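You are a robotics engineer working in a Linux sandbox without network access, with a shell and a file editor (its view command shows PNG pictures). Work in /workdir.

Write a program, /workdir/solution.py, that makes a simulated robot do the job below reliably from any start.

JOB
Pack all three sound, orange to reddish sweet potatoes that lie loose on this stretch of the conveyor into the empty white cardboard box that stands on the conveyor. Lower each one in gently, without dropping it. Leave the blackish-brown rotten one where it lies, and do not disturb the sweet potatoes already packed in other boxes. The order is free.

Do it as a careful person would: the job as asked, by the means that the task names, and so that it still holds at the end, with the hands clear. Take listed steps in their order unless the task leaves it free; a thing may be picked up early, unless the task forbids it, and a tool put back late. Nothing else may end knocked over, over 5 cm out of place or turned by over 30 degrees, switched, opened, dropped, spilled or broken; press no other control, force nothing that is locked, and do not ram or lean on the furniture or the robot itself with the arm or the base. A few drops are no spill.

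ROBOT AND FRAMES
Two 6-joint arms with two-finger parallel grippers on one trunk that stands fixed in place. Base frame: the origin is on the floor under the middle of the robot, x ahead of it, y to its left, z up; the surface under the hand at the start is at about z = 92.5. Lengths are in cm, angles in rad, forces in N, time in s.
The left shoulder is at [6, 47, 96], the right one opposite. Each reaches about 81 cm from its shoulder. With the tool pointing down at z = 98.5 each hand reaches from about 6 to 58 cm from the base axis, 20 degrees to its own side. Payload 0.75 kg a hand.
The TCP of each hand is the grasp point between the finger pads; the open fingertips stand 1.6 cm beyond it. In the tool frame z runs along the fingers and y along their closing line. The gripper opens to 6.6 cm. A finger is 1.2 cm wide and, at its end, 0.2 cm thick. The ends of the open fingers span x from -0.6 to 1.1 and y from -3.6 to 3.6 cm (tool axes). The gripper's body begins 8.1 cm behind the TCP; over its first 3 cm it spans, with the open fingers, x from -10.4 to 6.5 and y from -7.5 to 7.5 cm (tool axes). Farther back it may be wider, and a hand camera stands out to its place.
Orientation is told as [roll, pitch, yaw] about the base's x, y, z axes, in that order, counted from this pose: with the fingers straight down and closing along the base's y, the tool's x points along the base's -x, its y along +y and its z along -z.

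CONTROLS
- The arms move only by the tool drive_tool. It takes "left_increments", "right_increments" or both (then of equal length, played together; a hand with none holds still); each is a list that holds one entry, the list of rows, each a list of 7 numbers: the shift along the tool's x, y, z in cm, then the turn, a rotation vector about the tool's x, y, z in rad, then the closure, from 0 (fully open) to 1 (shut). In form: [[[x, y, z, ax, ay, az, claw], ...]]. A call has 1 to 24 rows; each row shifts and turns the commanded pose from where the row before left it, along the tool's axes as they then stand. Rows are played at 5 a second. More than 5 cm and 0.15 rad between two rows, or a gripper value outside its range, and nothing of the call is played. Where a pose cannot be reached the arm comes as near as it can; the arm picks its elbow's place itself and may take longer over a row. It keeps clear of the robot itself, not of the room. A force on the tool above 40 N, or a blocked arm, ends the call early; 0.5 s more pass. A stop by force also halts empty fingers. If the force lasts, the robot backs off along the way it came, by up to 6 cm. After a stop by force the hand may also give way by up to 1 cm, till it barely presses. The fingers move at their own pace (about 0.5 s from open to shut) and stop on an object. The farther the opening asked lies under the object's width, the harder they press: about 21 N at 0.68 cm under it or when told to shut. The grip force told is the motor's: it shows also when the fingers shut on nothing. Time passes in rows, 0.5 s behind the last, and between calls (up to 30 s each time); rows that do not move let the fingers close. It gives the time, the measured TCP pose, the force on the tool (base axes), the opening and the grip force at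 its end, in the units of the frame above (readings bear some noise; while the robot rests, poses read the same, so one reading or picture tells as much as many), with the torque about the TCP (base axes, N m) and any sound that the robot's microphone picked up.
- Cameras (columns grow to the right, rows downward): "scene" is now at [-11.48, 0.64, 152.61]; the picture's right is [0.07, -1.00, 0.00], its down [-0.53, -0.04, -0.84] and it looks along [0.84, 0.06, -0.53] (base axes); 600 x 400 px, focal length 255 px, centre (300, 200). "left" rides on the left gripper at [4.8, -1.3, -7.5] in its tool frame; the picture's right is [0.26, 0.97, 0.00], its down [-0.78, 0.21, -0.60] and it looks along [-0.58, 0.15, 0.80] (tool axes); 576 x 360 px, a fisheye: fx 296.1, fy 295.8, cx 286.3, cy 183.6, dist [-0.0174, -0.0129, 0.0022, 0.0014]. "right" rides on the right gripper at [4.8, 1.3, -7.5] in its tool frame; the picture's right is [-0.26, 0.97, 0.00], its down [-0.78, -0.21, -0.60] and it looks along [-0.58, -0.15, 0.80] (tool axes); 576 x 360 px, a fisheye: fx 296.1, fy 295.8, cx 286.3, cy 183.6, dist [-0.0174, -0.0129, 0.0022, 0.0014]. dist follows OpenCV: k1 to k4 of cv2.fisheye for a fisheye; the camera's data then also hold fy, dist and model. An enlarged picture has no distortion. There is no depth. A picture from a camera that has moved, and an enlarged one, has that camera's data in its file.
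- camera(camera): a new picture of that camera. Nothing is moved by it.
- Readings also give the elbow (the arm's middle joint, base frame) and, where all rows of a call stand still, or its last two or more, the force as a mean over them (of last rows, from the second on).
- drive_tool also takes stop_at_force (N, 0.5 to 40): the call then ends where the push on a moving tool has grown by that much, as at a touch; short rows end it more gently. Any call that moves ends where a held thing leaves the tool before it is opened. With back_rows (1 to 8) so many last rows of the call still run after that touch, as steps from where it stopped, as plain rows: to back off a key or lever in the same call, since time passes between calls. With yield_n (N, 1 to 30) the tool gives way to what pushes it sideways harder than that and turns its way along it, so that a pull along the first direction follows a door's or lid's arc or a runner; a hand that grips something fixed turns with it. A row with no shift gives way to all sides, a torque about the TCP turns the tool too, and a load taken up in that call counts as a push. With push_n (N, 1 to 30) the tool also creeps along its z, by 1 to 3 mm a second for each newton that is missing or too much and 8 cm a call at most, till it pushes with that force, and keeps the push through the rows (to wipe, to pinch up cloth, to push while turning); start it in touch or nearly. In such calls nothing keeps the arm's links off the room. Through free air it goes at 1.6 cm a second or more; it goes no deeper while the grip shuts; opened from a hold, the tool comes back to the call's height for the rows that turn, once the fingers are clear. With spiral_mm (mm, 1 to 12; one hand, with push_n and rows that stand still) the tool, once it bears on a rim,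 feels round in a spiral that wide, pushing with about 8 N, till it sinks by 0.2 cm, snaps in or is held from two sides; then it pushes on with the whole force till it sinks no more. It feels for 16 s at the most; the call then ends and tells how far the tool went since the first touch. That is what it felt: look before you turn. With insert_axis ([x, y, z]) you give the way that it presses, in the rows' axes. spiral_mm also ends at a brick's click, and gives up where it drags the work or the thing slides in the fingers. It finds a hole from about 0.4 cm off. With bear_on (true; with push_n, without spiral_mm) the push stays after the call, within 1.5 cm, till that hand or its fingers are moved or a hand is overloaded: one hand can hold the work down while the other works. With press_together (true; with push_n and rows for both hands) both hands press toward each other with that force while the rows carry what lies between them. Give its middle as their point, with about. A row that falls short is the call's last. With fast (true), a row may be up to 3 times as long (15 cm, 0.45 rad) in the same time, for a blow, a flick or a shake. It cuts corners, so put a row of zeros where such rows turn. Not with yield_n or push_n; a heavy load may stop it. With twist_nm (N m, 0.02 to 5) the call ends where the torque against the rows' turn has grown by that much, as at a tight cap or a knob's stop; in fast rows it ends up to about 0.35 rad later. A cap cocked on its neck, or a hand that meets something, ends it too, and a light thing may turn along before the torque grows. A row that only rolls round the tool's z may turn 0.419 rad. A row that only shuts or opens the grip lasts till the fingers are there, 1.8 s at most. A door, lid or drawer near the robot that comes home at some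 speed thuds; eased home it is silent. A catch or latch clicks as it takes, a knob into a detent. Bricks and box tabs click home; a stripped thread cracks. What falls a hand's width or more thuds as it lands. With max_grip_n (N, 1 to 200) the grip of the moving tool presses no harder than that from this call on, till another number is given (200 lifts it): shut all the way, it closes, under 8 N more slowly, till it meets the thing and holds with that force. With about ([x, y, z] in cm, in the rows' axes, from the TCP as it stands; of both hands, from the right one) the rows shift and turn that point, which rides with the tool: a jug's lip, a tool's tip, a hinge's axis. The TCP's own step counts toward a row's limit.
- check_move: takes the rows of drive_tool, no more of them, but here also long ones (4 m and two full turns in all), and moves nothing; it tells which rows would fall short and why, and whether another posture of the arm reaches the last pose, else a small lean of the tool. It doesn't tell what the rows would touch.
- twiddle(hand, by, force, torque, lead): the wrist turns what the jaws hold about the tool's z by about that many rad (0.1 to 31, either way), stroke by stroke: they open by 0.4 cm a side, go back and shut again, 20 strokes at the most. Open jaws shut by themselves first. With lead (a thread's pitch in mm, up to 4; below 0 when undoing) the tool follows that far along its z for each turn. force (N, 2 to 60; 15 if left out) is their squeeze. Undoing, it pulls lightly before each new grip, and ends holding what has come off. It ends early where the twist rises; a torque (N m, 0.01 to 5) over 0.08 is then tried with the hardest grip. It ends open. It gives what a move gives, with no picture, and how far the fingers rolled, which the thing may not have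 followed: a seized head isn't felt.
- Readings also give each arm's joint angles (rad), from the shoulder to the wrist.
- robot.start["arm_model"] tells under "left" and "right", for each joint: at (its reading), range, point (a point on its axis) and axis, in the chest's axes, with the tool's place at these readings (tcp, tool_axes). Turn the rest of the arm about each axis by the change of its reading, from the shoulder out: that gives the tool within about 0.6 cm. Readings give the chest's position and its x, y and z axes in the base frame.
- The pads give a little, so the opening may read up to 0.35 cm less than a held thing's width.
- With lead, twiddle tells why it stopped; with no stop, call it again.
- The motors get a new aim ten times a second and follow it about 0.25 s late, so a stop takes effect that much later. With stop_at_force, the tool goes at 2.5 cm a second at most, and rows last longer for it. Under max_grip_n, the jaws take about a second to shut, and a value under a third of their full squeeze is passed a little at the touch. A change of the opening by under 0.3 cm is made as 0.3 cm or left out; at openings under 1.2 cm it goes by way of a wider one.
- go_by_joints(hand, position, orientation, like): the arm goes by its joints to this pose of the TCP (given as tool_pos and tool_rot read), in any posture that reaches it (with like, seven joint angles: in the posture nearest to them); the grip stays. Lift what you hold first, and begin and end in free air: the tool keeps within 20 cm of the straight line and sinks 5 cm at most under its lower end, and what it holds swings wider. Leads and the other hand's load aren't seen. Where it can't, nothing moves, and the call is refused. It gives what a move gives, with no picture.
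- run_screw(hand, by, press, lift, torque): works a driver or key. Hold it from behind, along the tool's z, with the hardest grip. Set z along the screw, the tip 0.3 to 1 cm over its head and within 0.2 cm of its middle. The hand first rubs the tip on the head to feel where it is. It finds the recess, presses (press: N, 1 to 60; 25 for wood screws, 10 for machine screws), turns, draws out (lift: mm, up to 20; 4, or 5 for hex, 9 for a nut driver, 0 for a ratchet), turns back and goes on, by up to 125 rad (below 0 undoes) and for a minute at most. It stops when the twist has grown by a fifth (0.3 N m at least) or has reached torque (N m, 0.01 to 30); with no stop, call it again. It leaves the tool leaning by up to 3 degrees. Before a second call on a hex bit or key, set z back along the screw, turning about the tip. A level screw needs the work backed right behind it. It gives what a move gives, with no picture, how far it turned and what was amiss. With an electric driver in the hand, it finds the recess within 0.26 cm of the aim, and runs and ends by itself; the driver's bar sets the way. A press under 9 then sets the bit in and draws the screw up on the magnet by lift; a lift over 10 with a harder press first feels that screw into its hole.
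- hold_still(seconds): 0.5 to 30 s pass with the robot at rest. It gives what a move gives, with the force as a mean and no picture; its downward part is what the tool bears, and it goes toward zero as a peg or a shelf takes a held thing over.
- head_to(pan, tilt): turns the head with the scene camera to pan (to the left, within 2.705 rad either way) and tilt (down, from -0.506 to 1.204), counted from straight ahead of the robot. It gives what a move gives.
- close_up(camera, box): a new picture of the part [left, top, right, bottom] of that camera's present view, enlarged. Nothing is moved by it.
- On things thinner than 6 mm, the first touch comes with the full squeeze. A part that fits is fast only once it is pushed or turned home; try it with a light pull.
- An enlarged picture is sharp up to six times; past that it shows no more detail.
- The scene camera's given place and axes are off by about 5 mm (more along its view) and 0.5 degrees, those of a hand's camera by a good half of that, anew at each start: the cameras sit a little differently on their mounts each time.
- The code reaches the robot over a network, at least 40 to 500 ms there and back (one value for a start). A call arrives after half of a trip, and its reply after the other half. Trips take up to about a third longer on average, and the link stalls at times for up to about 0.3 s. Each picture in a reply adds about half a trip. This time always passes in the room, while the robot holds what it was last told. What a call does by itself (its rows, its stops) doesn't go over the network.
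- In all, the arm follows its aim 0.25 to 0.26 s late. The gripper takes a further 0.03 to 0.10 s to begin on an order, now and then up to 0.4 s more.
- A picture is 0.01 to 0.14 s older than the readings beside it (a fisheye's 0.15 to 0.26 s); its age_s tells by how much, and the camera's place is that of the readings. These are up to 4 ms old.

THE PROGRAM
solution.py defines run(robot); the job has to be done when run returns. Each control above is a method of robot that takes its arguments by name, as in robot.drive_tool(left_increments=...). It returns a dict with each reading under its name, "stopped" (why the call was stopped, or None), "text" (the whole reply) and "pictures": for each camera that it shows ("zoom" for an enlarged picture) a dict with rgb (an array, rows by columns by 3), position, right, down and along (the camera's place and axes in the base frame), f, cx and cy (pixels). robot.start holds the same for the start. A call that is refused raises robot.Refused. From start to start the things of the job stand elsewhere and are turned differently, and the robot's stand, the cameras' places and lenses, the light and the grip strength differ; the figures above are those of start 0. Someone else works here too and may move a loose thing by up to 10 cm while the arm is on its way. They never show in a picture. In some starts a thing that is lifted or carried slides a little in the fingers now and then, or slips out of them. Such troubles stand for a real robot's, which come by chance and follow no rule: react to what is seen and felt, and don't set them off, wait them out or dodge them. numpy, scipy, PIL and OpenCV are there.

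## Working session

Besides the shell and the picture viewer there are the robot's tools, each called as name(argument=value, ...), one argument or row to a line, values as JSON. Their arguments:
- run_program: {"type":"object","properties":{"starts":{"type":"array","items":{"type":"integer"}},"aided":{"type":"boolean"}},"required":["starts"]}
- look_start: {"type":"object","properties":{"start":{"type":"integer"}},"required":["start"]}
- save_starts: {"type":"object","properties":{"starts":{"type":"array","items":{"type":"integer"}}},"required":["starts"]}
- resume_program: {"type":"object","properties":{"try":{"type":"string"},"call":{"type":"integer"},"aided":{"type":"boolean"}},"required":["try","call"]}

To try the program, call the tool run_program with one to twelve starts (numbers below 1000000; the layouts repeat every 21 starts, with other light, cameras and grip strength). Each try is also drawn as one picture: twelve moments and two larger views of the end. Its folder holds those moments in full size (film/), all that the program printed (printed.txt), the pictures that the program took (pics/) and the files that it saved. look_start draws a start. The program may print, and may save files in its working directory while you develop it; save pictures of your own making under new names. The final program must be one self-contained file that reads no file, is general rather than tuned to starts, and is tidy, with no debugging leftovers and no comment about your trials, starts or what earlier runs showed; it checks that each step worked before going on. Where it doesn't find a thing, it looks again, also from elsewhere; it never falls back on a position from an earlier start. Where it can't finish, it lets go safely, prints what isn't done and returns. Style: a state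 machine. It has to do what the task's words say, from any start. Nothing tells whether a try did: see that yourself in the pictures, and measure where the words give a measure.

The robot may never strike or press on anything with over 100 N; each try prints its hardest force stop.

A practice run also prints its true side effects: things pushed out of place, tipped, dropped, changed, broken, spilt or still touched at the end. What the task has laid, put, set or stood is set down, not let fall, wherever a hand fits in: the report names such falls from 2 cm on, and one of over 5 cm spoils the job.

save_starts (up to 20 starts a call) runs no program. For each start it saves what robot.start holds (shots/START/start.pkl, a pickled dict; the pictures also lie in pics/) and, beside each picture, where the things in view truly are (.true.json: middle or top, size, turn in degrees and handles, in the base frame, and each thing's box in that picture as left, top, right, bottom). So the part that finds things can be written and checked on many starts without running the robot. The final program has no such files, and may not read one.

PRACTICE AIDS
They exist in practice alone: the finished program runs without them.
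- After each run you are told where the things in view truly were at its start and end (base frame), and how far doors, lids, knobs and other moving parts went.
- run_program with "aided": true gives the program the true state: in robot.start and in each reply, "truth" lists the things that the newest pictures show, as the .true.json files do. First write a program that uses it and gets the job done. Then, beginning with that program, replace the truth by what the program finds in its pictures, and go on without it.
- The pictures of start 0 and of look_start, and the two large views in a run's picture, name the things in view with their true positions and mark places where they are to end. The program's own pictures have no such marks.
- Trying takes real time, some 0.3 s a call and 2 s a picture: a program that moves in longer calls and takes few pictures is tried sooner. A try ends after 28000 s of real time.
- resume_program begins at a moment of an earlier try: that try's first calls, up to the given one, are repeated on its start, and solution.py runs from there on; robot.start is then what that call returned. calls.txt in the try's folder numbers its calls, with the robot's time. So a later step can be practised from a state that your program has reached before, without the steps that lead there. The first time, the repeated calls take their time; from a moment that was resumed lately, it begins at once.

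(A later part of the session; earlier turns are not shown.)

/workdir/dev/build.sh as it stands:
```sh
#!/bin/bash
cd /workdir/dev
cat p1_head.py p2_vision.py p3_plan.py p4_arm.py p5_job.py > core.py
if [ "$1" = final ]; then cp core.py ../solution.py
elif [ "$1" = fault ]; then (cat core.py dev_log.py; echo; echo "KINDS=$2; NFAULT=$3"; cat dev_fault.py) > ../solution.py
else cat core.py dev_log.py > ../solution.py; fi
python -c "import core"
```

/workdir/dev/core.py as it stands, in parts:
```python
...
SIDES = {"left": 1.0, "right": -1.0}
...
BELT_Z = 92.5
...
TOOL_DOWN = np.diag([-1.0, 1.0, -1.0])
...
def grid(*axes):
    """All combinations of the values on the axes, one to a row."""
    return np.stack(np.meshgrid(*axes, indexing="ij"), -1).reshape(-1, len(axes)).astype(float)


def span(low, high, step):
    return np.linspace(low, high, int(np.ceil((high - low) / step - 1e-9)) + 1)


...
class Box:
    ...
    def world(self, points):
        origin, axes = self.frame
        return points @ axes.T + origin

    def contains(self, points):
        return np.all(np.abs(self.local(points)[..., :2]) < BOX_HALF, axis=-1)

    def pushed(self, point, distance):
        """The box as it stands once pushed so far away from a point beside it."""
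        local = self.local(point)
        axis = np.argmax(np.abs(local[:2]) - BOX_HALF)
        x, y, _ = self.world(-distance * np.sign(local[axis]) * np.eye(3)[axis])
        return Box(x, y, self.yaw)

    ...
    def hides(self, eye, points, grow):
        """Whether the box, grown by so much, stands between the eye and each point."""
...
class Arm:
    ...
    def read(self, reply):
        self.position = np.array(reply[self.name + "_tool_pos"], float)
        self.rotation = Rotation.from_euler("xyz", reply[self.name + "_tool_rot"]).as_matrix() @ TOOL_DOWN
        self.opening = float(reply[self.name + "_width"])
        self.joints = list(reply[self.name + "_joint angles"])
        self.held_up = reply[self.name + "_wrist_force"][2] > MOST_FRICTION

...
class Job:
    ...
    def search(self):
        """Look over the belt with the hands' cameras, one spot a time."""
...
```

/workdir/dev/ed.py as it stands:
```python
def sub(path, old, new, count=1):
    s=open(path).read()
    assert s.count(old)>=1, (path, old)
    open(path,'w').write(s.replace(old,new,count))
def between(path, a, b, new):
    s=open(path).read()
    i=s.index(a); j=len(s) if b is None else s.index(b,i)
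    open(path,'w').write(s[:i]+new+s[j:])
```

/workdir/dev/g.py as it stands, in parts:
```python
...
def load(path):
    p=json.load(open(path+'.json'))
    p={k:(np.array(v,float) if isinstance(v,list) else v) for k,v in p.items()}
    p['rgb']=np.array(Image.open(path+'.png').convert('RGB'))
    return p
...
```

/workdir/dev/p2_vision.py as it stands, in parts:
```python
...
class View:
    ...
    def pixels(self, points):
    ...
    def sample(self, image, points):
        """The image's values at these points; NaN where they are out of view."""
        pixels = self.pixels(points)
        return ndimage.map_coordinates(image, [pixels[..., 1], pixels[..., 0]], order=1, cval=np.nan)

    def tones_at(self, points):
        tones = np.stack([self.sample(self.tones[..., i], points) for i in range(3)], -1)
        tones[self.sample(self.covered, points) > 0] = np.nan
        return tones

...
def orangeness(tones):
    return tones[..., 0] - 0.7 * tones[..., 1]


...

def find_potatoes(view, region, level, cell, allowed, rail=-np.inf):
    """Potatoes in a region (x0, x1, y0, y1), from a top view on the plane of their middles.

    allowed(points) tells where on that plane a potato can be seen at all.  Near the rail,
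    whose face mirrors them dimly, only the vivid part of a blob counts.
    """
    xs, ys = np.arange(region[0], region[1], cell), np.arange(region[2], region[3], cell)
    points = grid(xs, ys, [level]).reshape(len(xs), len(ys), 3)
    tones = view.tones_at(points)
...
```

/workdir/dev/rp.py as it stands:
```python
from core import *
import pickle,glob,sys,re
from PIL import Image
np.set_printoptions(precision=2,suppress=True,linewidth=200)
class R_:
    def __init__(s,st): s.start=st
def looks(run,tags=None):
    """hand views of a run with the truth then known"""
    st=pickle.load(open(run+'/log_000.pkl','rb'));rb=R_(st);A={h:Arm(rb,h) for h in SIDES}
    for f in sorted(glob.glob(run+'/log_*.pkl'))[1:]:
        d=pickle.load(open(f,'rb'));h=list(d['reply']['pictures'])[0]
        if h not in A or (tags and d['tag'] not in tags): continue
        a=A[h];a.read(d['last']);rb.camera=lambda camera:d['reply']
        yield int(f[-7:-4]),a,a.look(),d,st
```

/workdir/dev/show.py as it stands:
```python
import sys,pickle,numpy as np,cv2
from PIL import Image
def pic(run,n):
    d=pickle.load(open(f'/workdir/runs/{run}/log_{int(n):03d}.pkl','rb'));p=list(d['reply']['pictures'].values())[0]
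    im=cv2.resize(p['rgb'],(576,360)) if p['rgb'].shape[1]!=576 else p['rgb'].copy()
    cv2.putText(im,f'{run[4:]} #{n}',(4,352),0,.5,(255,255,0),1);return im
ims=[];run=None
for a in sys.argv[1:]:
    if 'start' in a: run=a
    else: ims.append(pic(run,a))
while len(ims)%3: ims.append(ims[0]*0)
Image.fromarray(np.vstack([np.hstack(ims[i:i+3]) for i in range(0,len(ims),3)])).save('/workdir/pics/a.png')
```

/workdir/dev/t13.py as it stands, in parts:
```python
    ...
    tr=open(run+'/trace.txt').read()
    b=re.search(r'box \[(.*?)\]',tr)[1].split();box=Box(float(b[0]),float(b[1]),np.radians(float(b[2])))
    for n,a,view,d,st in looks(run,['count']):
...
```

run_program(
  starts=[200,203,205,206,207,208,209,210],
  aided=true,
)

```text
start 200: the program ran to its end; ended at 165 s after 121 calls; force stops 0; side effects: potato was dropped, not set down; picture: runs/013_start200/film.png
truly, at the start (base frame, cm): sweet potato middle [47.7, -35.1, 94.1], turned -9.0 degrees; empty sweet potato box middle [53.2, 0.0, 100.3], turned 90.0 degrees; sweet potato middle [48.0, 38.0, 94.4], turned 117.0 degrees; sweet potato middle [57.8, 29.6, 94.4], turned 131.0 degrees; rotten sweet potato middle [92.7, 22.1, 94.1], turned 16.0 degrees
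truly, at the end (base frame, cm): sweet potato middle [53.3, -6.5, 95.0], turned -20.0 degrees; empty sweet potato box middle [53.2, 0.0, 100.3], turned 90.0 degrees; sweet potato middle [50.2, 8.2, 95.3], turned 138.0 degrees; sweet potato middle [59.4, 4.3, 95.8], turned 165.0 degrees; rotten sweet potato middle [92.7, 22.1, 94.1], turned 16.0 degrees
LIFT: the arm was stopped on its way
CARRY: the arm was stopped on its way
All 3 sound sweet potatoes are in the box.

start 203: the program ran to its end; ended at 339 s after 223 calls; force stops 0; side effects: none; picture: runs/013_start203/film.png
truly, at the start (base frame, cm): sweet potato middle [47.6, -34.8, 94.1], turned 102.0 degrees; empty sweet potato box middle [48.2, 0.0, 100.3], turned 90.0 degrees; sweet potato middle [39.1, 41.2, 94.4], turned 13.0 degrees; sweet potato middle [52.8, 29.6, 94.4], turned 131.0 degrees
truly, at the end (base frame, cm): sweet potato middle [46.1, -8.8, 95.1], turned 43.0 degrees; empty sweet potato box middle [48.2, -0.7, 100.3], turned 90.0 degrees; sweet potato middle [53.8, 3.8, 95.7], turned -50.0 degrees; sweet potato middle [45.3, 6.3, 95.1], turned -23.0 degrees; rotten sweet potato middle [79.1, 17.6, 94.1], turned 158.0 degrees
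LIFT: the arm was stopped on its way
CARRY: the arm was stopped on its way
DESCEND: the fingers did not get down beside the potato
INSPECT: the potato is not where it was
INSPECT: the potato is not where it was
All 3 sound sweet potatoes are in the box.

start 205: the program ran to its end; ended at 171 s after 118 calls; force stops 0; side effects: potato was dropped, not set down; picture: runs/013_start205/film.png
truly, at the start (base frame, cm): sweet potato middle [39.0, -34.2, 94.1], turned -161.0 degrees; empty sweet potato box middle [43.2, 0.0, 100.3], turned 90.0 degrees; sweet potato middle [34.4, 36.3, 94.4], turned 112.0 degrees; sweet potato middle [47.8, 29.6, 94.4], turned 131.0 degrees
truly, at the end (base frame, cm): sweet potato middle [42.9, -9.2, 95.2], turned -133.0 degrees; empty sweet potato box middle [43.2, 0.0, 100.3], turned 90.0 degrees; sweet potato middle [47.6, 12.5, 95.6], turned -98.0 degrees; sweet potato middle [39.0, 3.4, 95.3], turned 3.0 degrees; rotten sweet potato middle [74.8, 20.6, 94.1], turned -167.0 degrees
LIFT: the arm was stopped on its way
CARRY: the arm was stopped on its way
All 3 sound sweet potatoes are in the box.

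start 206: the program ran to its end; ended at 156 s after 118 calls; force stops 0; side effects: potato was dropped, not set down; picture: runs/013_start206/film.png
truly, at the start (base frame, cm): sweet potato middle [51.6, -34.6, 94.1], turned 82.0 degrees; empty sweet potato box middle [48.2, 5.0, 100.3], turned 90.0 degrees; sweet potato middle [38.2, 36.3, 94.4], turned -77.0 degrees; sweet potato middle [52.8, 34.6, 94.4], turned 131.0 degrees
truly, at the end (base frame, cm): sweet potato middle [42.8, -2.3, 95.0], turned 115.0 degrees; empty sweet potato box middle [48.2, 5.0, 100.3], turned 90.0 degrees; sweet potato middle [43.3, 13.0, 95.2], turned 132.0 degrees; sweet potato middle [51.1, 13.6, 95.3], turned -136.0 degrees; rotten sweet potato middle [71.3, 22.4, 94.1], turned -14.0 degrees
CARRY: the arm was stopped on its way
CARRY: the arm was stopped on its way
All 3 sound sweet potatoes are in the box.

start 207: the program ran to its end; ended at 314 s after 214 calls; force stops 0; side effects: potato was dropped, not set down; picture: runs/013_start207/film.png
truly, at the start (base frame, cm): sweet potato middle [49.4, -32.9, 94.1], turned -109.0 degrees; empty sweet potato box middle [48.2, 0.0, 100.3], turned 90.0 degrees; sweet potato middle [39.2, 29.5, 94.4], turned -80.0 degrees; sweet potato middle [52.8, 29.6, 94.4], turned 131.0 degrees; rotten sweet potato middle [84.1, 38.3, 94.1], turned 131.0 degrees
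truly, at the end (base frame, cm): sweet potato middle [46.2, -10.3, 95.1], turned -133.0 degrees; empty sweet potato box middle [48.2, 0.0, 100.3], turned 90.0 degrees; sweet potato middle [43.6, 22.1, 94.3], turned -154.0 degrees; sweet potato middle [46.4, 8.5, 95.4], turned -58.0 degrees; rotten sweet potato middle [84.1, 38.3, 94.1], turned 131.0 degrees
LIFT: the arm was stopped on its way
CARRY: the arm was stopped on its way
APPROACH: the potato is not where it was
DESCEND: the potato is not where it was
DESCEND: the potato is not where it was
APPROACH: the potato is not where it was
Not done: 2 of 3 sound sweet potatoes were seen in the box.

start 208: the program ran to its end; ended at 136 s after 97 calls; force stops 0; side effects: potato was dropped, not set down; picture: runs/013_start208/film.png
truly, at the start (base frame, cm): sweet potato middle [46.3, -33.5, 94.1], turned 53.0 degrees; empty sweet potato box middle [48.2, 0.0, 100.3], turned 90.0 degrees; sweet potato middle [38.8, 26.5, 94.4], turned 76.0 degrees; sweet potato middle [52.8, 29.6, 94.4], turned 131.0 degrees; rotten sweet potato middle [78.8, 25.5, 94.1], turned -121.0 degrees
truly, at the end (base frame, cm): sweet potato middle [46.6, -9.0, 95.1], turned 42.0 degrees; empty sweet potato box middle [48.2, 0.1, 100.3], turned 90.0 degrees; sweet potato middle [47.6, 13.4, 95.4], turned 14.0 degrees; sweet potato middle [48.3, 4.6, 95.5], turned -35.0 degrees; rotten sweet potato middle [78.8, 25.5, 94.1], turned -121.0 degrees
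CARRY: the arm was stopped on its way
LIFT: the arm was stopped on its way
All 3 sound sweet potatoes are in the box.

start 209: the program ran to its end; ended at 197 s after 127 calls; force stops 0; side effects: potato was dropped, not set down; picture: runs/013_start209/film.png
truly, at the start (base frame, cm): sweet potato middle [47.0, -35.5, 94.1], turned 116.0 degrees; empty sweet potato box middle [48.2, -5.0, 100.3], turned 90.0 degrees; sweet potato middle [38.7, 25.8, 94.4], turned 4.0 degrees; sweet potato middle [52.8, 24.6, 94.4], turned 131.0 degrees; rotten sweet potato middle [87.2, 26.0, 94.1], turned 176.0 degrees
truly, at the end (base frame, cm): sweet potato middle [43.8, -13.2, 95.1], turned -161.0 degrees; empty sweet potato box middle [48.2, -5.0, 100.3], turned 90.0 degrees; sweet potato middle [47.7, 1.7, 95.4], turned -46.0 degrees; sweet potato middle [55.8, 0.3, 96.0], turned -50.0 degrees; rotten sweet potato middle [87.2, 26.0, 94.1], turned 176.0 degrees
CARRY: the arm was stopped on its way
LIFT: the arm was stopped on its way
All 3 sound sweet potatoes are in the box.

start 210: the program ran to its end; ended at 297 s after 185 calls; force stops 0; side effects: potato was dropped, not set down; picture: runs/013_start210/film.png
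truly, at the start (base frame, cm): sweet potato middle [42.1, -30.3, 94.1], turned 120.0 degrees; empty sweet potato box middle [48.2, 0.0, 100.3], turned 90.0 degrees; sweet potato middle [40.5, 39.4, 94.4], turned -62.0 degrees; sweet potato middle [52.8, 29.6, 94.4], turned 131.0 degrees; rotten sweet potato middle [83.2, 39.4, 94.1], turned -88.0 degrees
truly, at the end (base frame, cm): sweet potato middle [45.1, -8.7, 95.1], turned -133.0 degrees; empty sweet potato box middle [48.2, 0.0, 100.3], turned 90.0 degrees; sweet potato middle [45.4, 9.4, 95.3], turned -47.0 degrees; sweet potato middle [41.7, 21.8, 94.4], turned -158.0 degrees; rotten sweet potato middle [83.2, 39.4, 94.1], turned -88.0 degrees
LIFT: the arm was stopped on its way
CARRY: the arm was stopped on its way
APPROACH: the potato is not where it was
APPROACH: the potato is not where it was
APPROACH: the potato is not where it was
APPROACH: the potato is not where it was
Not done: 2 of 3 sound sweet potatoes were seen in the box.
```

```bash
cd /workdir/dev; python summ.py '013_*' | cut -c1-900; grep -h ANCHOR ../runs/013_*/trace.txt | head -4;  cut -c1-200 ../runs/013_start210/trace.txt | sed 's/ q\[.*\] F/ F/' | awk '/FAULT slip/{n++} n>=2' | head -90
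```

```text
013_start200 I A d1.3c0.1 w3.4 push0.1 FAULT slip at row 5 of 8 <#17 LIFT the held thing left the tool> TROUBLE lift the arm was stopped on its way RECOVER I A d1.5c0.1 w4.1 push0.1 dz0.2 z95.4t8 | I A d1.3c0.9 w4.2 push0.2 dz-1.0 z95.9t28 | I A d1.3c0.1 w3.5 push0.1 dz-0.1 FAULT slip at row 9 of 11 <#114 CARRY the held thing left the tool heard: thud> TROUBLE carry the arm was stopped on its way RECOVER
013_start203 I A d1.3c0.2 w3.6 dz-0.3 z95.2t4 | I A d1.6c0.1 w4.1 push0.3 dz0.2 z96.4t23 | I A d1.4c0.3 w4.0 push0.3 FAULT slip at row 4 of 8 <#84 LIFT the held thing left the tool> TROUBLE lift the arm was stopped on its way RECOVER I A d1.4c0.3 w4.1 push0.1 dz-0.3 FAULT slip at row 5 of 14 <#110 CARRY the held thing left the tool heard: thud> TROUBLE carry the arm was stopped on its way RECOVER SEARCH I I I A A TROUBLE descend the fingers did not get down beside the potato RECOVER SEARCH I I TROUBLE inspect the potato is not where it was RECOVER SEARCH I I I TROUBLE inspect the potato is not where it was RECOVER SEARCH I I I A MOVED I A d0.3c26.4 w4.1 push0.6 dz-1.3 z95.5t121 |
013_start205 I A d1.3c0.0 w3.5 push0.1 dz-0.2 z95.2t2 | I A d1.3c0.1 w4.2 push0.3 FAULT slip at row 4 of 8 <#50 LIFT the held thing left the tool> TROUBLE lift the arm was stopped on its way RECOVER I A d1.6c0.9 w4.2 push0.3 dz-0.5 z95.3t2 | I A d1.5c0.1 w4.1 push0.2 dz0.2 FAULT slip at row 8 of 11 <#111 CARRY the held thing left the tool heard: thud> TROUBLE carry the arm was stopped on its way RECOVER
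013_start206 I A d1.2c0.2 w3.5 push0.2 dz-0.1 FAULT slip at row 12 of 13 <#19 CARRY the held thing left the tool heard: thud> TROUBLE carry the arm was stopped on its way RECOVER I I A d1.0c1.7 w4.2 push0.4 dz-0.7 FAULT slip at row 6 of 11 <#46 CARRY the held thing left the tool heard: thud> TROUBLE carry the arm was stopped on its way RECOVER I A d1.5c0.0 w4.2 push0.3 dz-0.2 z95.4t154 | I A d1.0c1.4 w4.3 push0.1 dz-0.7 z95.4t5 |
013_start207 I A d1.2c0.6 w3.4 push0.3 dz-0.4 z95.4t6 | I A d1.1c0.5 w4.2 push0.1 FAULT slip at row 7 of 8 <#51 LIFT the held thing left the tool> TROUBLE lift the arm was stopped on its way RECOVER I A d1.6c0.3 w4.1 push0.2 dz0.1 z95.5t0 | I A d1.3c0.3 w4.2 push0.1 dz-0.3 FAULT slip at row 5 of 23 <#111 CARRY the held thing left the tool heard: thud> TROUBLE carry the arm was stopped on its way RECOVER SEARCH I I I A TROUBLE sight_again the potato is not where it was TROUBLE approach the potato is not where it was RECOVER SEARCH SEARCH I I I A A TROUBLE sight_again the potato is not where it was TROUBLE descend the potato is not where it was RECOVER SEARCH I I I A TROUBLE sight_again the potato is not where it was TROUBLE descend the potato is not where it was RECOVER SEARCH I I I A TROUBLE sight_again the potato is not where it was TROUBLE approach the potato is not where it was RECOVE
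013_start208 I A d1.3c0.1 w3.5 push0.1 dz-0.1 z95.2t6 | I A d1.2c1.0 w4.3 push0.1 dz0.1 FAULT slip at row 15 of 20 <#53 CARRY the held thing left the tool heard: thud> TROUBLE carry the arm was stopped on its way RECOVER I A d1.6c0.4 w4.2 push0.1 FAULT slip at row 2 of 8 <#77 LIFT the held thing left the tool> TROUBLE lift the arm was stopped on its way RECOVER z95.5t3 |
013_start209 I I A d1.3c0.1 w3.5 push0.2 dz-0.0 FAULT slip at row 13 of 19 <#23 CARRY the held thing left the tool heard: thud> TROUBLE carry the arm was stopped on its way RECOVER I A d1.6c0.1 w4.1 dz0.1 z95.5t4 | I A d1.3c0.2 w4.1 FAULT slip at row 7 of 8 <#79 LIFT the held thing left the tool> TROUBLE lift the arm was stopped on its way RECOVER I A d1.3c0.4 w3.8 push0.1 dz-0.3 z96.0t69 |
013_start210 I A d1.3c0.2 w3.5 push0.3 dz-0.1 z95.1t3 | I A d1.5c0.1 w4.1 push0.2 dz0.2 z95.4t2 | I A d1.5c0.4 w4.1 push0.1 FAULT slip at row 1 of 8 <#89 LIFT the held thing left the tool> TROUBLE lift the arm was stopped on its way RECOVER FAULT slip at row 12 of 14 <#92 CARRY the held thing left the tool heard: thud> TROUBLE carry the arm was stopped on its way RECOVER SEARCH I I I A TROUBLE sight_again the potato is not where it was TROUBLE approach the potato is not where it was RECOVER SEARCH SEARCH I I I A TROUBLE sight_again the potato is not where it was TROUBLE approach the potato is not where it was RECOVER SEARCH I I I A TROUBLE sight_again the potato is not where it was TROUBLE approach the potato is not where it was RECOVER SEARCH I I I A TROUBLE sight_again the potato is not where it was TROUBLE approach the potato is not where it was RECOVER SEARCH SEARCH SEARCH SEARCH SEA
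  #20 t24.1 ANCHOR e[ 0.04 -0.03 -0.12]  [0.267, 0.262, 0.0, 1.232, 0.016, 1.688, 0.452] [0.267, 0.26, 0.0, 1.232, 0.016, 1.688, 0.452]
  #116 t156.9 ANCHOR e[-0.01  0.04 -0.33]  [0.677, 0.469, 0.0, 0.7, 0.002, 1.504, 0.7] [0.677, 0.468, 0.0, 0.693, 0.002, 1.503, 0.7]
  #87 t122.4 ANCHOR e[-0.03 -0.07 -0.5 ]  [0.291, 0.656, 0.0, 0.592, 0.113, 1.955, 2.564] [0.291, 0.604, 0.0, 0.607, 0.112, 1.943, 2.562]
  #113 t165.2 ANCHOR e[-0.03 -0.11 -0.42]  [0.408, 0.492, 0.0, 0.553, 0.082, 2.035, 2.248] [0.407, 0.478, 0.0, 0.559, 0.084, 2.032, 2.244]
  FAULT slip at row 12 of 14
  #92 t139.6 l 14r p[51.21, 23.41, 113.6] e[ 0.73 13.29 -1.47] F[-12.6, 6.6, -8.3] w0.0 g24.3 the held thing left the too
  TROUBLE carry the arm was stopped on its way
RECOVER
COUNT
  #93 t141.8 l 3r p[51.28, 23.41, 113.63] e[0.07 0.   0.03] F[8.4, -5.2, 9.2] w6.59 g0.1 
  #94 t142.8 ANCHOR e[ 0.05  0.03 -0.14]  [0.468, 0.264, 0.0, 1.033, 0.031, 1.401, 1.552] [0.468, 0.264, 0.0, 1.03, 0.033, 1.401, 1.552]
  #95 t148.4 l 24r p[41.38, 18.77, 117.86] e[ 0.76 -0.34 -2.11] F[3.7, -2.3, -4.7] w6.59 g0.1 
  #96 camera left |swe [45.4, 9.4, 95.3] y-47.0 t3 |swe [41.7, 21.8, 94.4] y-158.0 t110
  packed 
    [46.02 -7.49 95.4 ] y46 12.8x3.6 s-0.01 
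    [45.2   9.73 95.4 ] y135 7.7x4.3 s0.02
RETIRE
  #97 t152.6 l 15r p[30.55, 46.94, 115.43] e[ 0.54 -0.07 -0.38] F[12.7, -1.3, 9.6] w6.59 g0.0 
SURVEY
  #99 camera scene
  box [48.4   0.75  0.8 ] {'left': 33.400000000000006, 'right': 33.0} 
    [83.52 40.98 94.3 ] y88 8.2x3.1 s-0.35
SEARCH
  #100 t158.6 l 15r p[41.48, 36.15, 117.82] e[ 0.08  0.12 -0.48] F[-18.5, 5.8, -17.4] w6.59 g0.2 
  #101 camera left
CHOOSE
INSPECT
  #102 t164.2 l 17r p[38.72, 31.72, 106.53] e[ 0.23  0.01 -0.98] F[15.9, -2.0, 6.1] w6.59 g0.0 
  #103 camera scene
  #104 camera left
  plan [42.46 23.6  95.39] z[ 0.02 -0.5  -0.87] y[-0.04  0.86 -0.5 ] o4.1 d0.2 s0.2 c27.3
  sight State.INSPECT [42.25 22.78 94.01] y-177 8.6x3.2 s0.11* tilt [0. 0. 0.] rail 33.4 False
INSPECT
  #105 t168.3 l 3r p[38.19, 30.81, 107.2] e[-0.18  0.17 -0.65] F[-12.4, 3.1, -8.2] w6.59 g0.2 
  #106 camera scene
  #107 camera left
  plan [42.73 23.58 95.38] z[ 0.02 -0.5  -0.87] y[-0.03  0.86 -0.5 ] o4.2 d0.2 s0.2 c27.4
  sight State.INSPECT [42.52 22.77 94.  ] y-178 8.7x3.3 s0.12* tilt [0. 0. 0.] rail 33.1 True
INSPECT
  #108 t172.2 l 3r p[38.45, 30.77, 107.35] e[-0.24  0.12 -0.5 ] F[-14.2, 2.4, -8.0] w6.59 g0.1 
  #109 camera scene
  #110 camera left
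  plan [42.65 23.59 95.38] z[ 0.02 -0.5  -0.87] y[-0.04  0.86 -0.5 ] o4.2 d0.2 s0.2 c27.5
  sight State.APPROACH [42.44 22.78 94.  ] y-177 8.6x3.3 s0.12* tilt [0. 0. 0.] rail 33.0 True
APPROACH
  #111 t176.3 l 4r p[40.79, 27.89, 102.48] e[0.08 0.37 0.17] F[3.9, 0.9, 7.2] w6.59 g0.1 
  #112 camera left
  TROUBLE sight_again the potato is not where it was
  TROUBLE approach the potato is not where it was
RECOVER
  #113 t179.1 l 7r p[40.68, 31.51, 107.62] e[ 0.16 -0.01 -1.61] F[-2.0, -1.0, -8.7] w6.59 g0.1 
  #114 t180.4 l 3r p[40.71, 31.51, 107.7] e[ 0.19 -0.01 -1.53] F[2.4, -1.1, -7.0] w6.59 g0.1 
RETIRE
  #115 t182.8 l 8r p[30.54, 46.85, 114.87] e[ 0.53 -0.16 -0.94] F[0.8, -0.1, -10.3] w6.59 g0.1 
SURVEY
  #117 camera scene
  box [48.4   0.75  0.8 ] {'left': 33.400000000000006, 'right': 33.0} 
    [83.54 40.97 94.3 ] y88 8.2x3.1 s-0.36
SEARCH
  #118 t188.7 l 15r p[50.92, 37.59, 116.79] e[ 0.02  0.08 -0.7 ] F[-25.1, 4.7, -20.1] w6.59 g0.1 
  #119 camera left
SEARCH
  #120 t191.4 l 7r p[60.03, 26.34, 111.6] e[-0.08  0.32 -1.01] F[-26.6, 10.1, -14.9] w6.59 g0.1 
  #121 camera left
CHOOSE
INSPECT
  #122 t195.6 l 11r p[44.67, 34.69, 103.7] e[ 0.46 -0.04 -1.54] F[20.1, 0.0, 2.7] w6.59 g0.0 
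  #123 camera scene
  #124 camera left
  plan [41.96 24.   95.17] z[ 0.1  -0.57 -0.82] y[ 0.05  0.82 -0.56] o3.0 d0.4 s0.2 c11.5
  sight State.INSPECT [41.86 23.2  94.  ] y176 7.2x2.1 s0.13* tilt [0. 0. 0.] rail 33.6 True
INSPECT
  #125 t200.7 l 10r p[37.17, 32.31, 105.93] e[ 0.45  0.09 -0.74] F[16.3, -0.9, 4.9] w6.59 g0.0 
  #126 camera scene
  #127 camera left
  plan [42.41 23.76 95.4 ] z[ 0.01 -0.56 -0.83] y[-0.02  0.83 -0.56] o3.9 d0.1 s0.2 c22.9
  sight State.INSPECT [42.18 22.8  94.  ] y-179 9.0x3.0 s0.11* tilt [0. 0. 0.] rail 33.6 False
INSPECT
  #128 t204.1 l 3r p[38.22, 31.91, 106.75] e[-0.21  0.17 -0.46] F[-13.3, 1.8, -8.1] w6.59 g0.0 
  #129 camera scene
  #130 camera left
  plan [42.49 23.62 95.38] z[ 0.01 -0.5  -0.87] y[-0.02  0.87 -0.5 ] o4.1 d0.2 s0.2 c26.8
  sight State.APPROACH [42.26 22.81 94.  ] y-179 8.6x3.2 s0.13* tilt [0. 0. 0.] rail 33.6 False
APPROACH
  #131 t208.2 l 4r p[40.27, 27.8, 101.78] e[-0.36  0.22 -0.53] F[-13.7, 5.7, -4.5] w6.59 g0.1 
  #132 camera left
  TROUBLE sight_again the potato is not where it was
  TROUBLE approach the potato is not where it was
RECOVER
  #133 t210.9 l 7r p[40.62, 31.44, 107.59] e[ 0.08 -0.15 -1.64] F[-0.2, -0.7, -10.6] w6.59 g0.0 
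  #134 t212.3 l 3r p[40.65, 31.44, 107.66] e[ 0.11 -0.15 -1.57] F[0.3, -1.6, -8.7] w6.59 g0.2 
RETIRE
  #135 t214.6 l 8r p[30.48, 46.8, 114.95] e[ 0.47 -0.21 -0.86] F[-0.4, -1.0, -9.7] w6.59 g0.1 
SURVEY
```

```bash
cd /workdir/dev; grep -n "camera left" ../runs/013_start207/trace.txt | sed -n '14,26p' | cut -c1-120;  python show.py 013_start210 99 101 104 112 121 124
```

```text
177:  #98 camera left
183:  #101 camera left
192:  #108 camera left |swe [39.9, 29.9, 94.4] y-82.0 t0
195:  #110 camera left |swe [40.3, 30.2, 100.5] y-82.0 t3
207:  #117 camera left |swe [43.6, 22.1, 94.3] y-154.0 t94
219:  #122 camera left
224:  #125 camera left
230:  #128 camera left
236:  #131 camera left
241:  #133 camera left
255:  #140 camera left
258:  #142 camera left
263:  #145 camera left
```

View /workdir/pics/a.png

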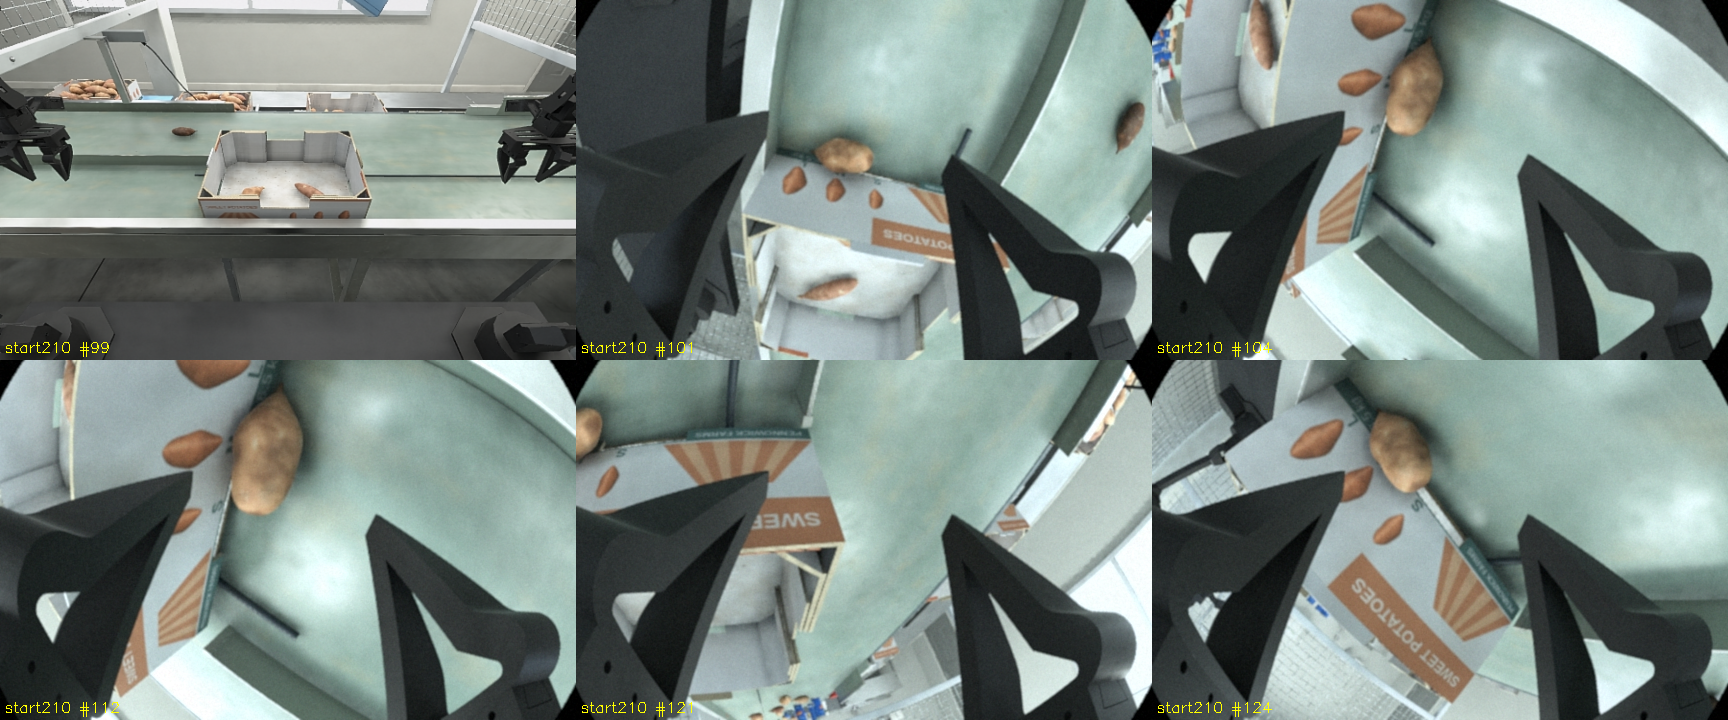

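```bash
cd /workdir/dev; cat > t17.py <<'E'
"""truth: moves of untouched things, slides in the fingers"""
from rp import *
for run in sorted(sum([glob.glob('/workdir/runs/'+a) for a in sys.argv[1:]],[])):
    first={};o=[];rel={}
    for f in sorted(glob.glob(run+'/log_*.pkl')):
        d=pickle.load(open(f,'rb'));r=d.get('reply',d);tag=d.get('tag','')
        for t in r.get('truth') or []:
            k=(t['name'],tuple(t['size']));c=np.array(t['centre'])
            if k not in first: first[k]=c
            if 'sweet potato'!=t['name']:
                if np.linalg.norm(c-first[k])>1: o.append(f'MOVED {k} {c-first[k]}');first[k]=c
                continue
            for h in SIDES:
                L=d.get('last',d);p=np.array(L[h+'_tool_pos']);R=Rotation.from_euler('xyz',L[h+'_tool_rot']).as_matrix()@TOOL_DOWN
                if np.linalg.norm(c-p)<5 and L[h+'_gripper_force']>10:
                    if tag=='grasp': o.append(f'm{np.linalg.norm(c-first[k]):.1f}')
                    if tag=='lift': rel[k]=(c-p)[2]
                    if tag=='carry': o.append(f's{(c-p)[2]-rel[k]:.1f}|')
    print(run.split('/')[-1],*o[:8])
E
python t17.py '008*' '009*' '010*'
```

```text
008_start0 s-0.2| s0.0| s0.1|
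008_start1 s0.6| s0.2| s0.5|
008_start14 s0.6| s0.0| s0.1|
008_start2 s0.4| s0.6| s0.6| s0.4| s0.0| s-0.5|
008_start5 s0.2| s-0.2| s-0.6|
008_start9 s-0.3| s-0.1| s-0.0|
009_start23 m0.2 s0.4| m0.4 s0.1| m0.1 s-0.4|
009_start24 m0.2 s-0.5| m0.1 s-0.5| m0.1 s-0.3|
009_start25 m0.1 s0.8| m0.2 s0.2| m0.3 s-0.1|
009_start27 m0.1 s0.2| m0.1 s-0.9| m0.1 s0.0| m0.5 s-0.3|
009_start28 m0.1 s-0.2| m0.2 s-0.5| m0.0 s-0.7|
009_start29 m0.0 s-0.0| m0.5 s-0.3| m0.2 s0.3|
009_start31 m0.3 s-0.3| m0.1 s-0.3| m0.1 s-0.2|
009_start32 m0.0 s0.3| m0.1 s-0.5| m0.1 s-0.5|
009_start33 m0.1 s-0.9| m0.0 s-0.4| m0.2 s-0.6|
009_start34 m0.2 s-0.4| m0.2 s-0.1| m0.5 s-0.3|
010_start1234 m0.0 s-0.4| m0.2 s-0.3| m0.2 s0.0|
010_start31415 m0.2 s-0.3| m0.0 s-0.3| m0.3 s0.1|
010_start36 m0.2 s-0.7| m0.1 s-0.0| m0.1 s-0.7|
010_start37 m0.1 s-0.5| m0.1 s-0.4| m0.2 s0.3|
010_start38 m0.2 s1.1| m0.1 s0.6| m0.1 s-0.1|
010_start39 m0.1 s-0.6| m0.1 s-0.6| m0.1 s-0.1|
010_start40 m0.1 s0.3| m0.2 s-0.5| m0.4 s-0.6|
010_start41 m0.1 s-0.1| m0.0 s-0.2| m0.1 s-0.1|
010_start48 m0.1 s-0.8| m0.1 s0.5| m0.6 s-0.2|
010_start5555 m0.1 s0.5| m0.2 s-0.5| m0.1 s-0.5|
010_start77777 m0.0 s0.6| m0.0 s0.3| m0.1 s0.2|
010_start90210 m0.1 s-0.8| m0.1 s0.1| m0.1 s0.1|
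```

```bash
cd /workdir/dev; cat > e6.py <<'E'
from ed import *
sub('p2_vision.py','''def find_potatoes(''','''def fit_near_wall(view, box, near):
    """The box, shifted so that its wall next to the point ends where a hand's camera sees the belt begin."""
    points = grid(near[0] + span(-14.0, 14.0, 0.25), near[1] + span(-14.0, 14.0, 0.25), [BELT_Z + 0.5])
    green, tones = view.sample(view.green, points), view.tones_at(points)
    telling = np.isfinite(green) & (orangeness(tones) < 0.24) & (tones[:, 2] > -0.7)
    shifts = span(-3.0, 3.0, 0.15)
    scores = [(0.4 - green[telling]) @ box.pushed(near, shift).hides(view.eye, points[telling], 0.0)
              for shift in shifts]
    best = np.argmax(scores - 2.0 * np.abs(shifts))
    return box.pushed(near, shifts[best]) if 0 < best < len(shifts) - 1 else box


def find_potatoes(''')
E
python e6.py; ./build.sh; cat > t18.py <<'E'
from rp import *
ims=[]
for run,lo in [a.split(':') for a in sys.argv[1:]]:
    run='../runs/'+run;tr=open(run+'/trace.txt').read()
    b=re.search(r'box \[(.*?)\]',tr)[1].split();box=Box(float(b[0]),float(b[1]),np.radians(float(b[2])));rail=box.x-15.3
    T={}
    for n,a,view,d,st in looks(run):
        T.update({tuple(t['size']):t for t in d['reply']['truth'] if t['name'].startswith('sweet')});tb=[t for t in st['truth'] if 'box' in t['name']][0]['centre']
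        if n<int(lo) or d['tag'] not in('inspect','approach','descend','search'): continue
        t=min([t for t in T.values() if not box.contains(np.array(t['centre'])) or abs(t['centre'][1]-tb[1])>20],key=lambda t:np.linalg.norm(t['centre']-a.position));c=np.array(t['centre'])
        b2=fit_near_wall(view,box,c);o=''
        for g in (0.3,0.0,-0.3):
            P=find_potatoes(view,(c[0]-22,c[0]+22,c[1]-22,c[1]+22),94.3,.15,lambda p:~b2.hides(view.eye,p,g),rail)
            P=[p for p in P if np.linalg.norm(p.centre-c)<13]
            o+=' ||'+' '.join(f"gap{abs(p.centre[1]-b2.y)-20:.1f} y{np.degrees(p.yaw)%180:.0f} {p.length:.1f}x{p.width:.1f} s{p.shade:.2f}{'' if p.whole else '*'}" for p in P)
        print(run[12:],n,d['tag'][:3],f"true gap{abs(c[1]-tb[1])-20:.1f} y{t['yaw']%180:.0f} shift{b2.y-box.y:.1f}",o)
        im=list(d['reply']['pictures'].values())[0]['rgb'].copy()
        for bb,col in((box,(255,0,0)),(b2,(255,255,0))):
            s=np.sign(c[1]-bb.y)
            for z in(0,13):
                for u in view.pixels(bb.world(grid(span(-15,15,1),[s*20],[z]))): cv2.circle(im,tuple(np.round(u).astype(int)),1,col,-1)
        cv2.putText(im,f'{run[12:]} #{n}',(4,352),0,.5,(255,255,0),1);ims.append(im)
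ims=ims[::max(1,len(ims)//9)][:9]
while len(ims)%3: ims.append(ims[0]*0)
Image.fromarray(np.vstack([np.hstack(ims[i:i+3]) for i in range(0,len(ims),3)])).save('/workdir/pics/a.png')
E
python t18.py 013_start210:100 013_start207:120 013_start203:115 | cut -c1-190 | awk 'NR%2==1'
```

```text
start210 101 sea true gap1.8 y22 shift-1.2  ||gap3.0 y5 7.2x4.5 s0.24 ||gap3.0 y5 7.2x4.5 s0.24 ||gap3.0 y5 7.2x4.5 s0.24
start210 107 ins true gap1.8 y22 shift-1.3  ||gap3.0 y3 8.2x4.3 s0.17 ||gap3.0 y3 8.2x4.3 s0.17 ||gap3.0 y3 8.2x4.3 s0.17
start210 112 app true gap1.8 y22 shift-1.8  ||gap3.2 y3 8.2x4.4 s0.06 ||gap3.2 y3 8.2x4.4 s0.08 ||gap3.2 y3 8.2x4.4 s0.08
start210 121 sea true gap1.8 y22 shift-2.2  ||gap3.2 y74 4.6x2.7 s0.43* ||gap3.2 y74 4.6x2.7 s0.42* ||gap3.2 y74 4.6x2.7 s0.41*
start210 127 ins true gap1.8 y22 shift-1.8  ||gap3.4 y178 8.5x4.4 s0.19 ||gap3.4 y178 8.5x4.4 s0.19 ||gap3.4 y178 8.5x4.4 s0.19
start210 132 app true gap1.8 y22 shift-1.8  ||gap3.2 y2 8.3x4.4 s0.07 ||gap3.2 y2 8.3x4.4 s0.08 ||gap3.2 y2 8.3x4.4 s0.09
start210 142 ins true gap1.8 y22 shift-1.6  ||gap3.3 y179 8.1x4.4 s0.16 ||gap3.3 y179 8.1x4.4 s0.16 ||gap3.3 y179 8.1x4.4 s0.16 gap0.3 y35 2.6x2.0 s0.49*
start210 148 ins true gap1.8 y22 shift-1.3  ||gap3.0 y2 8.1x4.3 s0.18 ||gap3.0 y2 8.1x4.3 s0.18 ||gap3.0 y2 8.1x4.3 s0.18
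start210 157 sea true gap1.8 y22 shift-1.2  ||gap3.9 y167 7.0x4.6 s0.22 ||gap3.9 y167 7.0x4.6 s0.21 ||gap3.9 y167 7.0x4.6 s0.21
start210 163 ins true gap1.8 y22 shift-1.3  ||gap3.0 y3 8.1x4.3 s0.17 ||gap3.0 y3 8.1x4.3 s0.17 ||gap3.0 y3 8.1x4.3 s0.17
start210 168 app true gap1.8 y22 shift-1.8  ||gap3.1 y3 8.1x4.4 s0.05 ||gap3.1 y3 8.1x4.4 s0.06 ||gap3.1 y3 8.1x4.4 s0.07
start210 177 sea true gap1.8 y22 shift0.0  || || ||
start210 181 sea true gap1.8 y22 shift0.0  || || ||
start207 122 sea true gap2.1 y26 shift-0.9  ||gap3.5 y11 7.3x4.3 s0.25 ||gap3.5 y11 7.3x4.3 s0.25 ||gap3.5 y11 7.3x4.3 s0.25
start207 128 ins true gap2.1 y26 shift-0.6  ||gap3.4 y9 7.9x4.3 s0.12 ||gap3.4 y9 7.9x4.3 s0.14 ||gap3.4 y9 7.9x4.3 s0.15
start207 133 app true gap2.1 y26 shift-0.4  ||gap3.3 y9 7.9x4.3 s-0.01 ||gap3.3 y9 7.9x4.3 s0.01 ||gap3.3 y9 7.9x4.3 s0.02
start207 142 sea true gap2.1 y26 shift-0.3  ||gap3.3 y57 4.9x3.6 s0.51* ||gap3.3 y57 4.9x3.6 s0.50* ||gap3.3 y57 4.9x3.6 s0.50*
start207 148 ins true gap2.1 y26 shift-0.6  ||gap3.3 y10 7.6x4.3 s0.09 ||gap3.3 y10 7.6x4.3 s0.11 ||gap3.3 y10 7.6x4.3 s0.12
start207 153 app true gap2.1 y26 shift-0.3  ||gap3.2 y16 7.0x4.1 s0.10 ||gap3.2 y16 7.0x4.1 s0.10 ||gap3.2 y16 7.0x4.1 s0.11
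start207 158 des true gap2.1 y26 shift-0.3  ||gap3.1 y9 8.2x4.3 s-0.11 ||gap3.1 y9 8.2x4.3 s-0.09 ||gap3.1 y9 8.2x4.3 s-0.07
start207 168 ins true gap2.1 y26 shift-0.6  ||gap3.5 y14 6.9x4.2 s0.16 ||gap3.5 y14 6.9x4.2 s0.18 ||gap3.5 y14 6.9x4.2 s0.19
start207 174 ins true gap2.1 y26 shift-0.6  ||gap3.4 y9 7.9x4.3 s0.12 ||gap3.4 y9 7.9x4.3 s0.14 ||gap3.4 y9 7.9x4.3 s0.15
start207 179 des true gap2.1 y26 shift-0.3  ||gap3.1 y9 8.2x4.3 s-0.12 ||gap3.1 y9 8.2x4.3 s-0.10 ||gap3.1 y9 8.2x4.3 s-0.08
start207 189 ins true gap2.1 y26 shift-0.6  ||gap3.4 y6 7.7x4.3 s0.16 ||gap3.4 y6 7.7x4.3 s0.18 ||gap3.4 y6 7.7x4.3 s0.19
start207 195 ins true gap2.1 y26 shift-0.6  ||gap3.4 y9 8.0x4.3 s0.12 ||gap3.4 y9 8.0x4.3 s0.14 ||gap3.4 y9 8.0x4.3 s0.16
start207 204 sea true gap2.1 y26 shift0.0  || || ||
start207 208 sea true gap2.1 y26 shift0.0  || || ||
start207 212 sea true gap2.1 y26 shift0.0  || || ||
start203 125 ins true gap2.5 y143 shift-1.8  ||gap4.0 y159 8.9x5.0 s0.23 ||gap4.0 y159 8.9x5.0 s0.23 ||gap4.0 y159 8.9x5.0 s0.23
start203 131 ins true gap2.5 y143 shift-2.8  ||gap4.3 y139 8.1x4.9 s0.28 ||gap4.3 y139 8.1x4.9 s0.27 ||gap4.3 y139 8.1x4.9 s0.27
start203 135 app true gap2.5 y143 shift-1.9  ||gap4.4 y139 8.1x4.8 s0.38 ||gap4.4 y139 8.1x4.8 s0.38 ||gap4.4 y139 8.1x4.8 s0.38
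start203 146 sea true gap2.5 y143 shift0.0  ||gap2.0 y164 6.4x3.3 s0.42* ||gap1.9 y162 6.7x3.5 s0.42* ||gap1.7 y159 7.0x3.7 s0.42*
start203 152 ins true gap2.5 y143 shift-2.8  ||gap2.3 y172 6.7x2.0 s0.23* ||gap2.1 y172 6.9x2.0 s0.22* ||gap1.9 y172 7.1x2.0 s0.25*
start203 162 ins true gap2.5 y143 shift0.0  ||gap1.8 y4 5.6x2.0 s0.45* gap-1.1 y99 5.4x3.0 s-0.77* ||gap1.6 y2 5.9x2.0 s0.48* gap-1.5 y97 6.3x3.1 s-0.77* ||gap1.4 y180 6.1x2.0 s0.53* gap-1.7
start203 168 ins true gap2.5 y143 shift-1.8  ||gap3.3 y146 6.7x4.5 s0.88* gap2.3 y63 4.8x2.5 s-0.64* ||gap2.9 y149 8.4x4.5 s0.83* gap2.5 y79 4.6x2.0 s-0.70 ||gap2.8 y146 8.6x4.6 s0.84* gap2.
start203 178 ins true gap2.5 y143 shift-2.8  ||gap4.2 y150 9.0x4.9 s0.44 ||gap4.2 y150 9.0x4.9 s0.45 ||gap4.2 y150 9.0x4.9 s0.45
start203 184 ins true gap2.5 y143 shift-2.1  ||gap3.3 y156 9.2x4.9 s0.35* ||gap3.2 y154 9.2x5.0 s0.35* ||gap3.1 y153 9.2x5.2 s0.37*
start203 190 ins true gap2.5 y143 shift-1.9  ||gap3.4 y150 8.9x4.8 s0.34* ||gap3.3 y149 8.9x4.9 s0.36* ||gap3.3 y149 8.9x4.9 s0.38
start203 196 des true gap2.5 y143 shift-2.8  ||gap4.7 y138 9.0x5.0 s0.93 gap5.3 y89 6.4x2.0 s-0.68 ||gap4.7 y138 9.0x5.0 s0.93 gap5.3 y89 6.4x2.0 s-0.68 ||gap4.7 y138 9.0x5.0 s0.93 gap5.3 y8
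```

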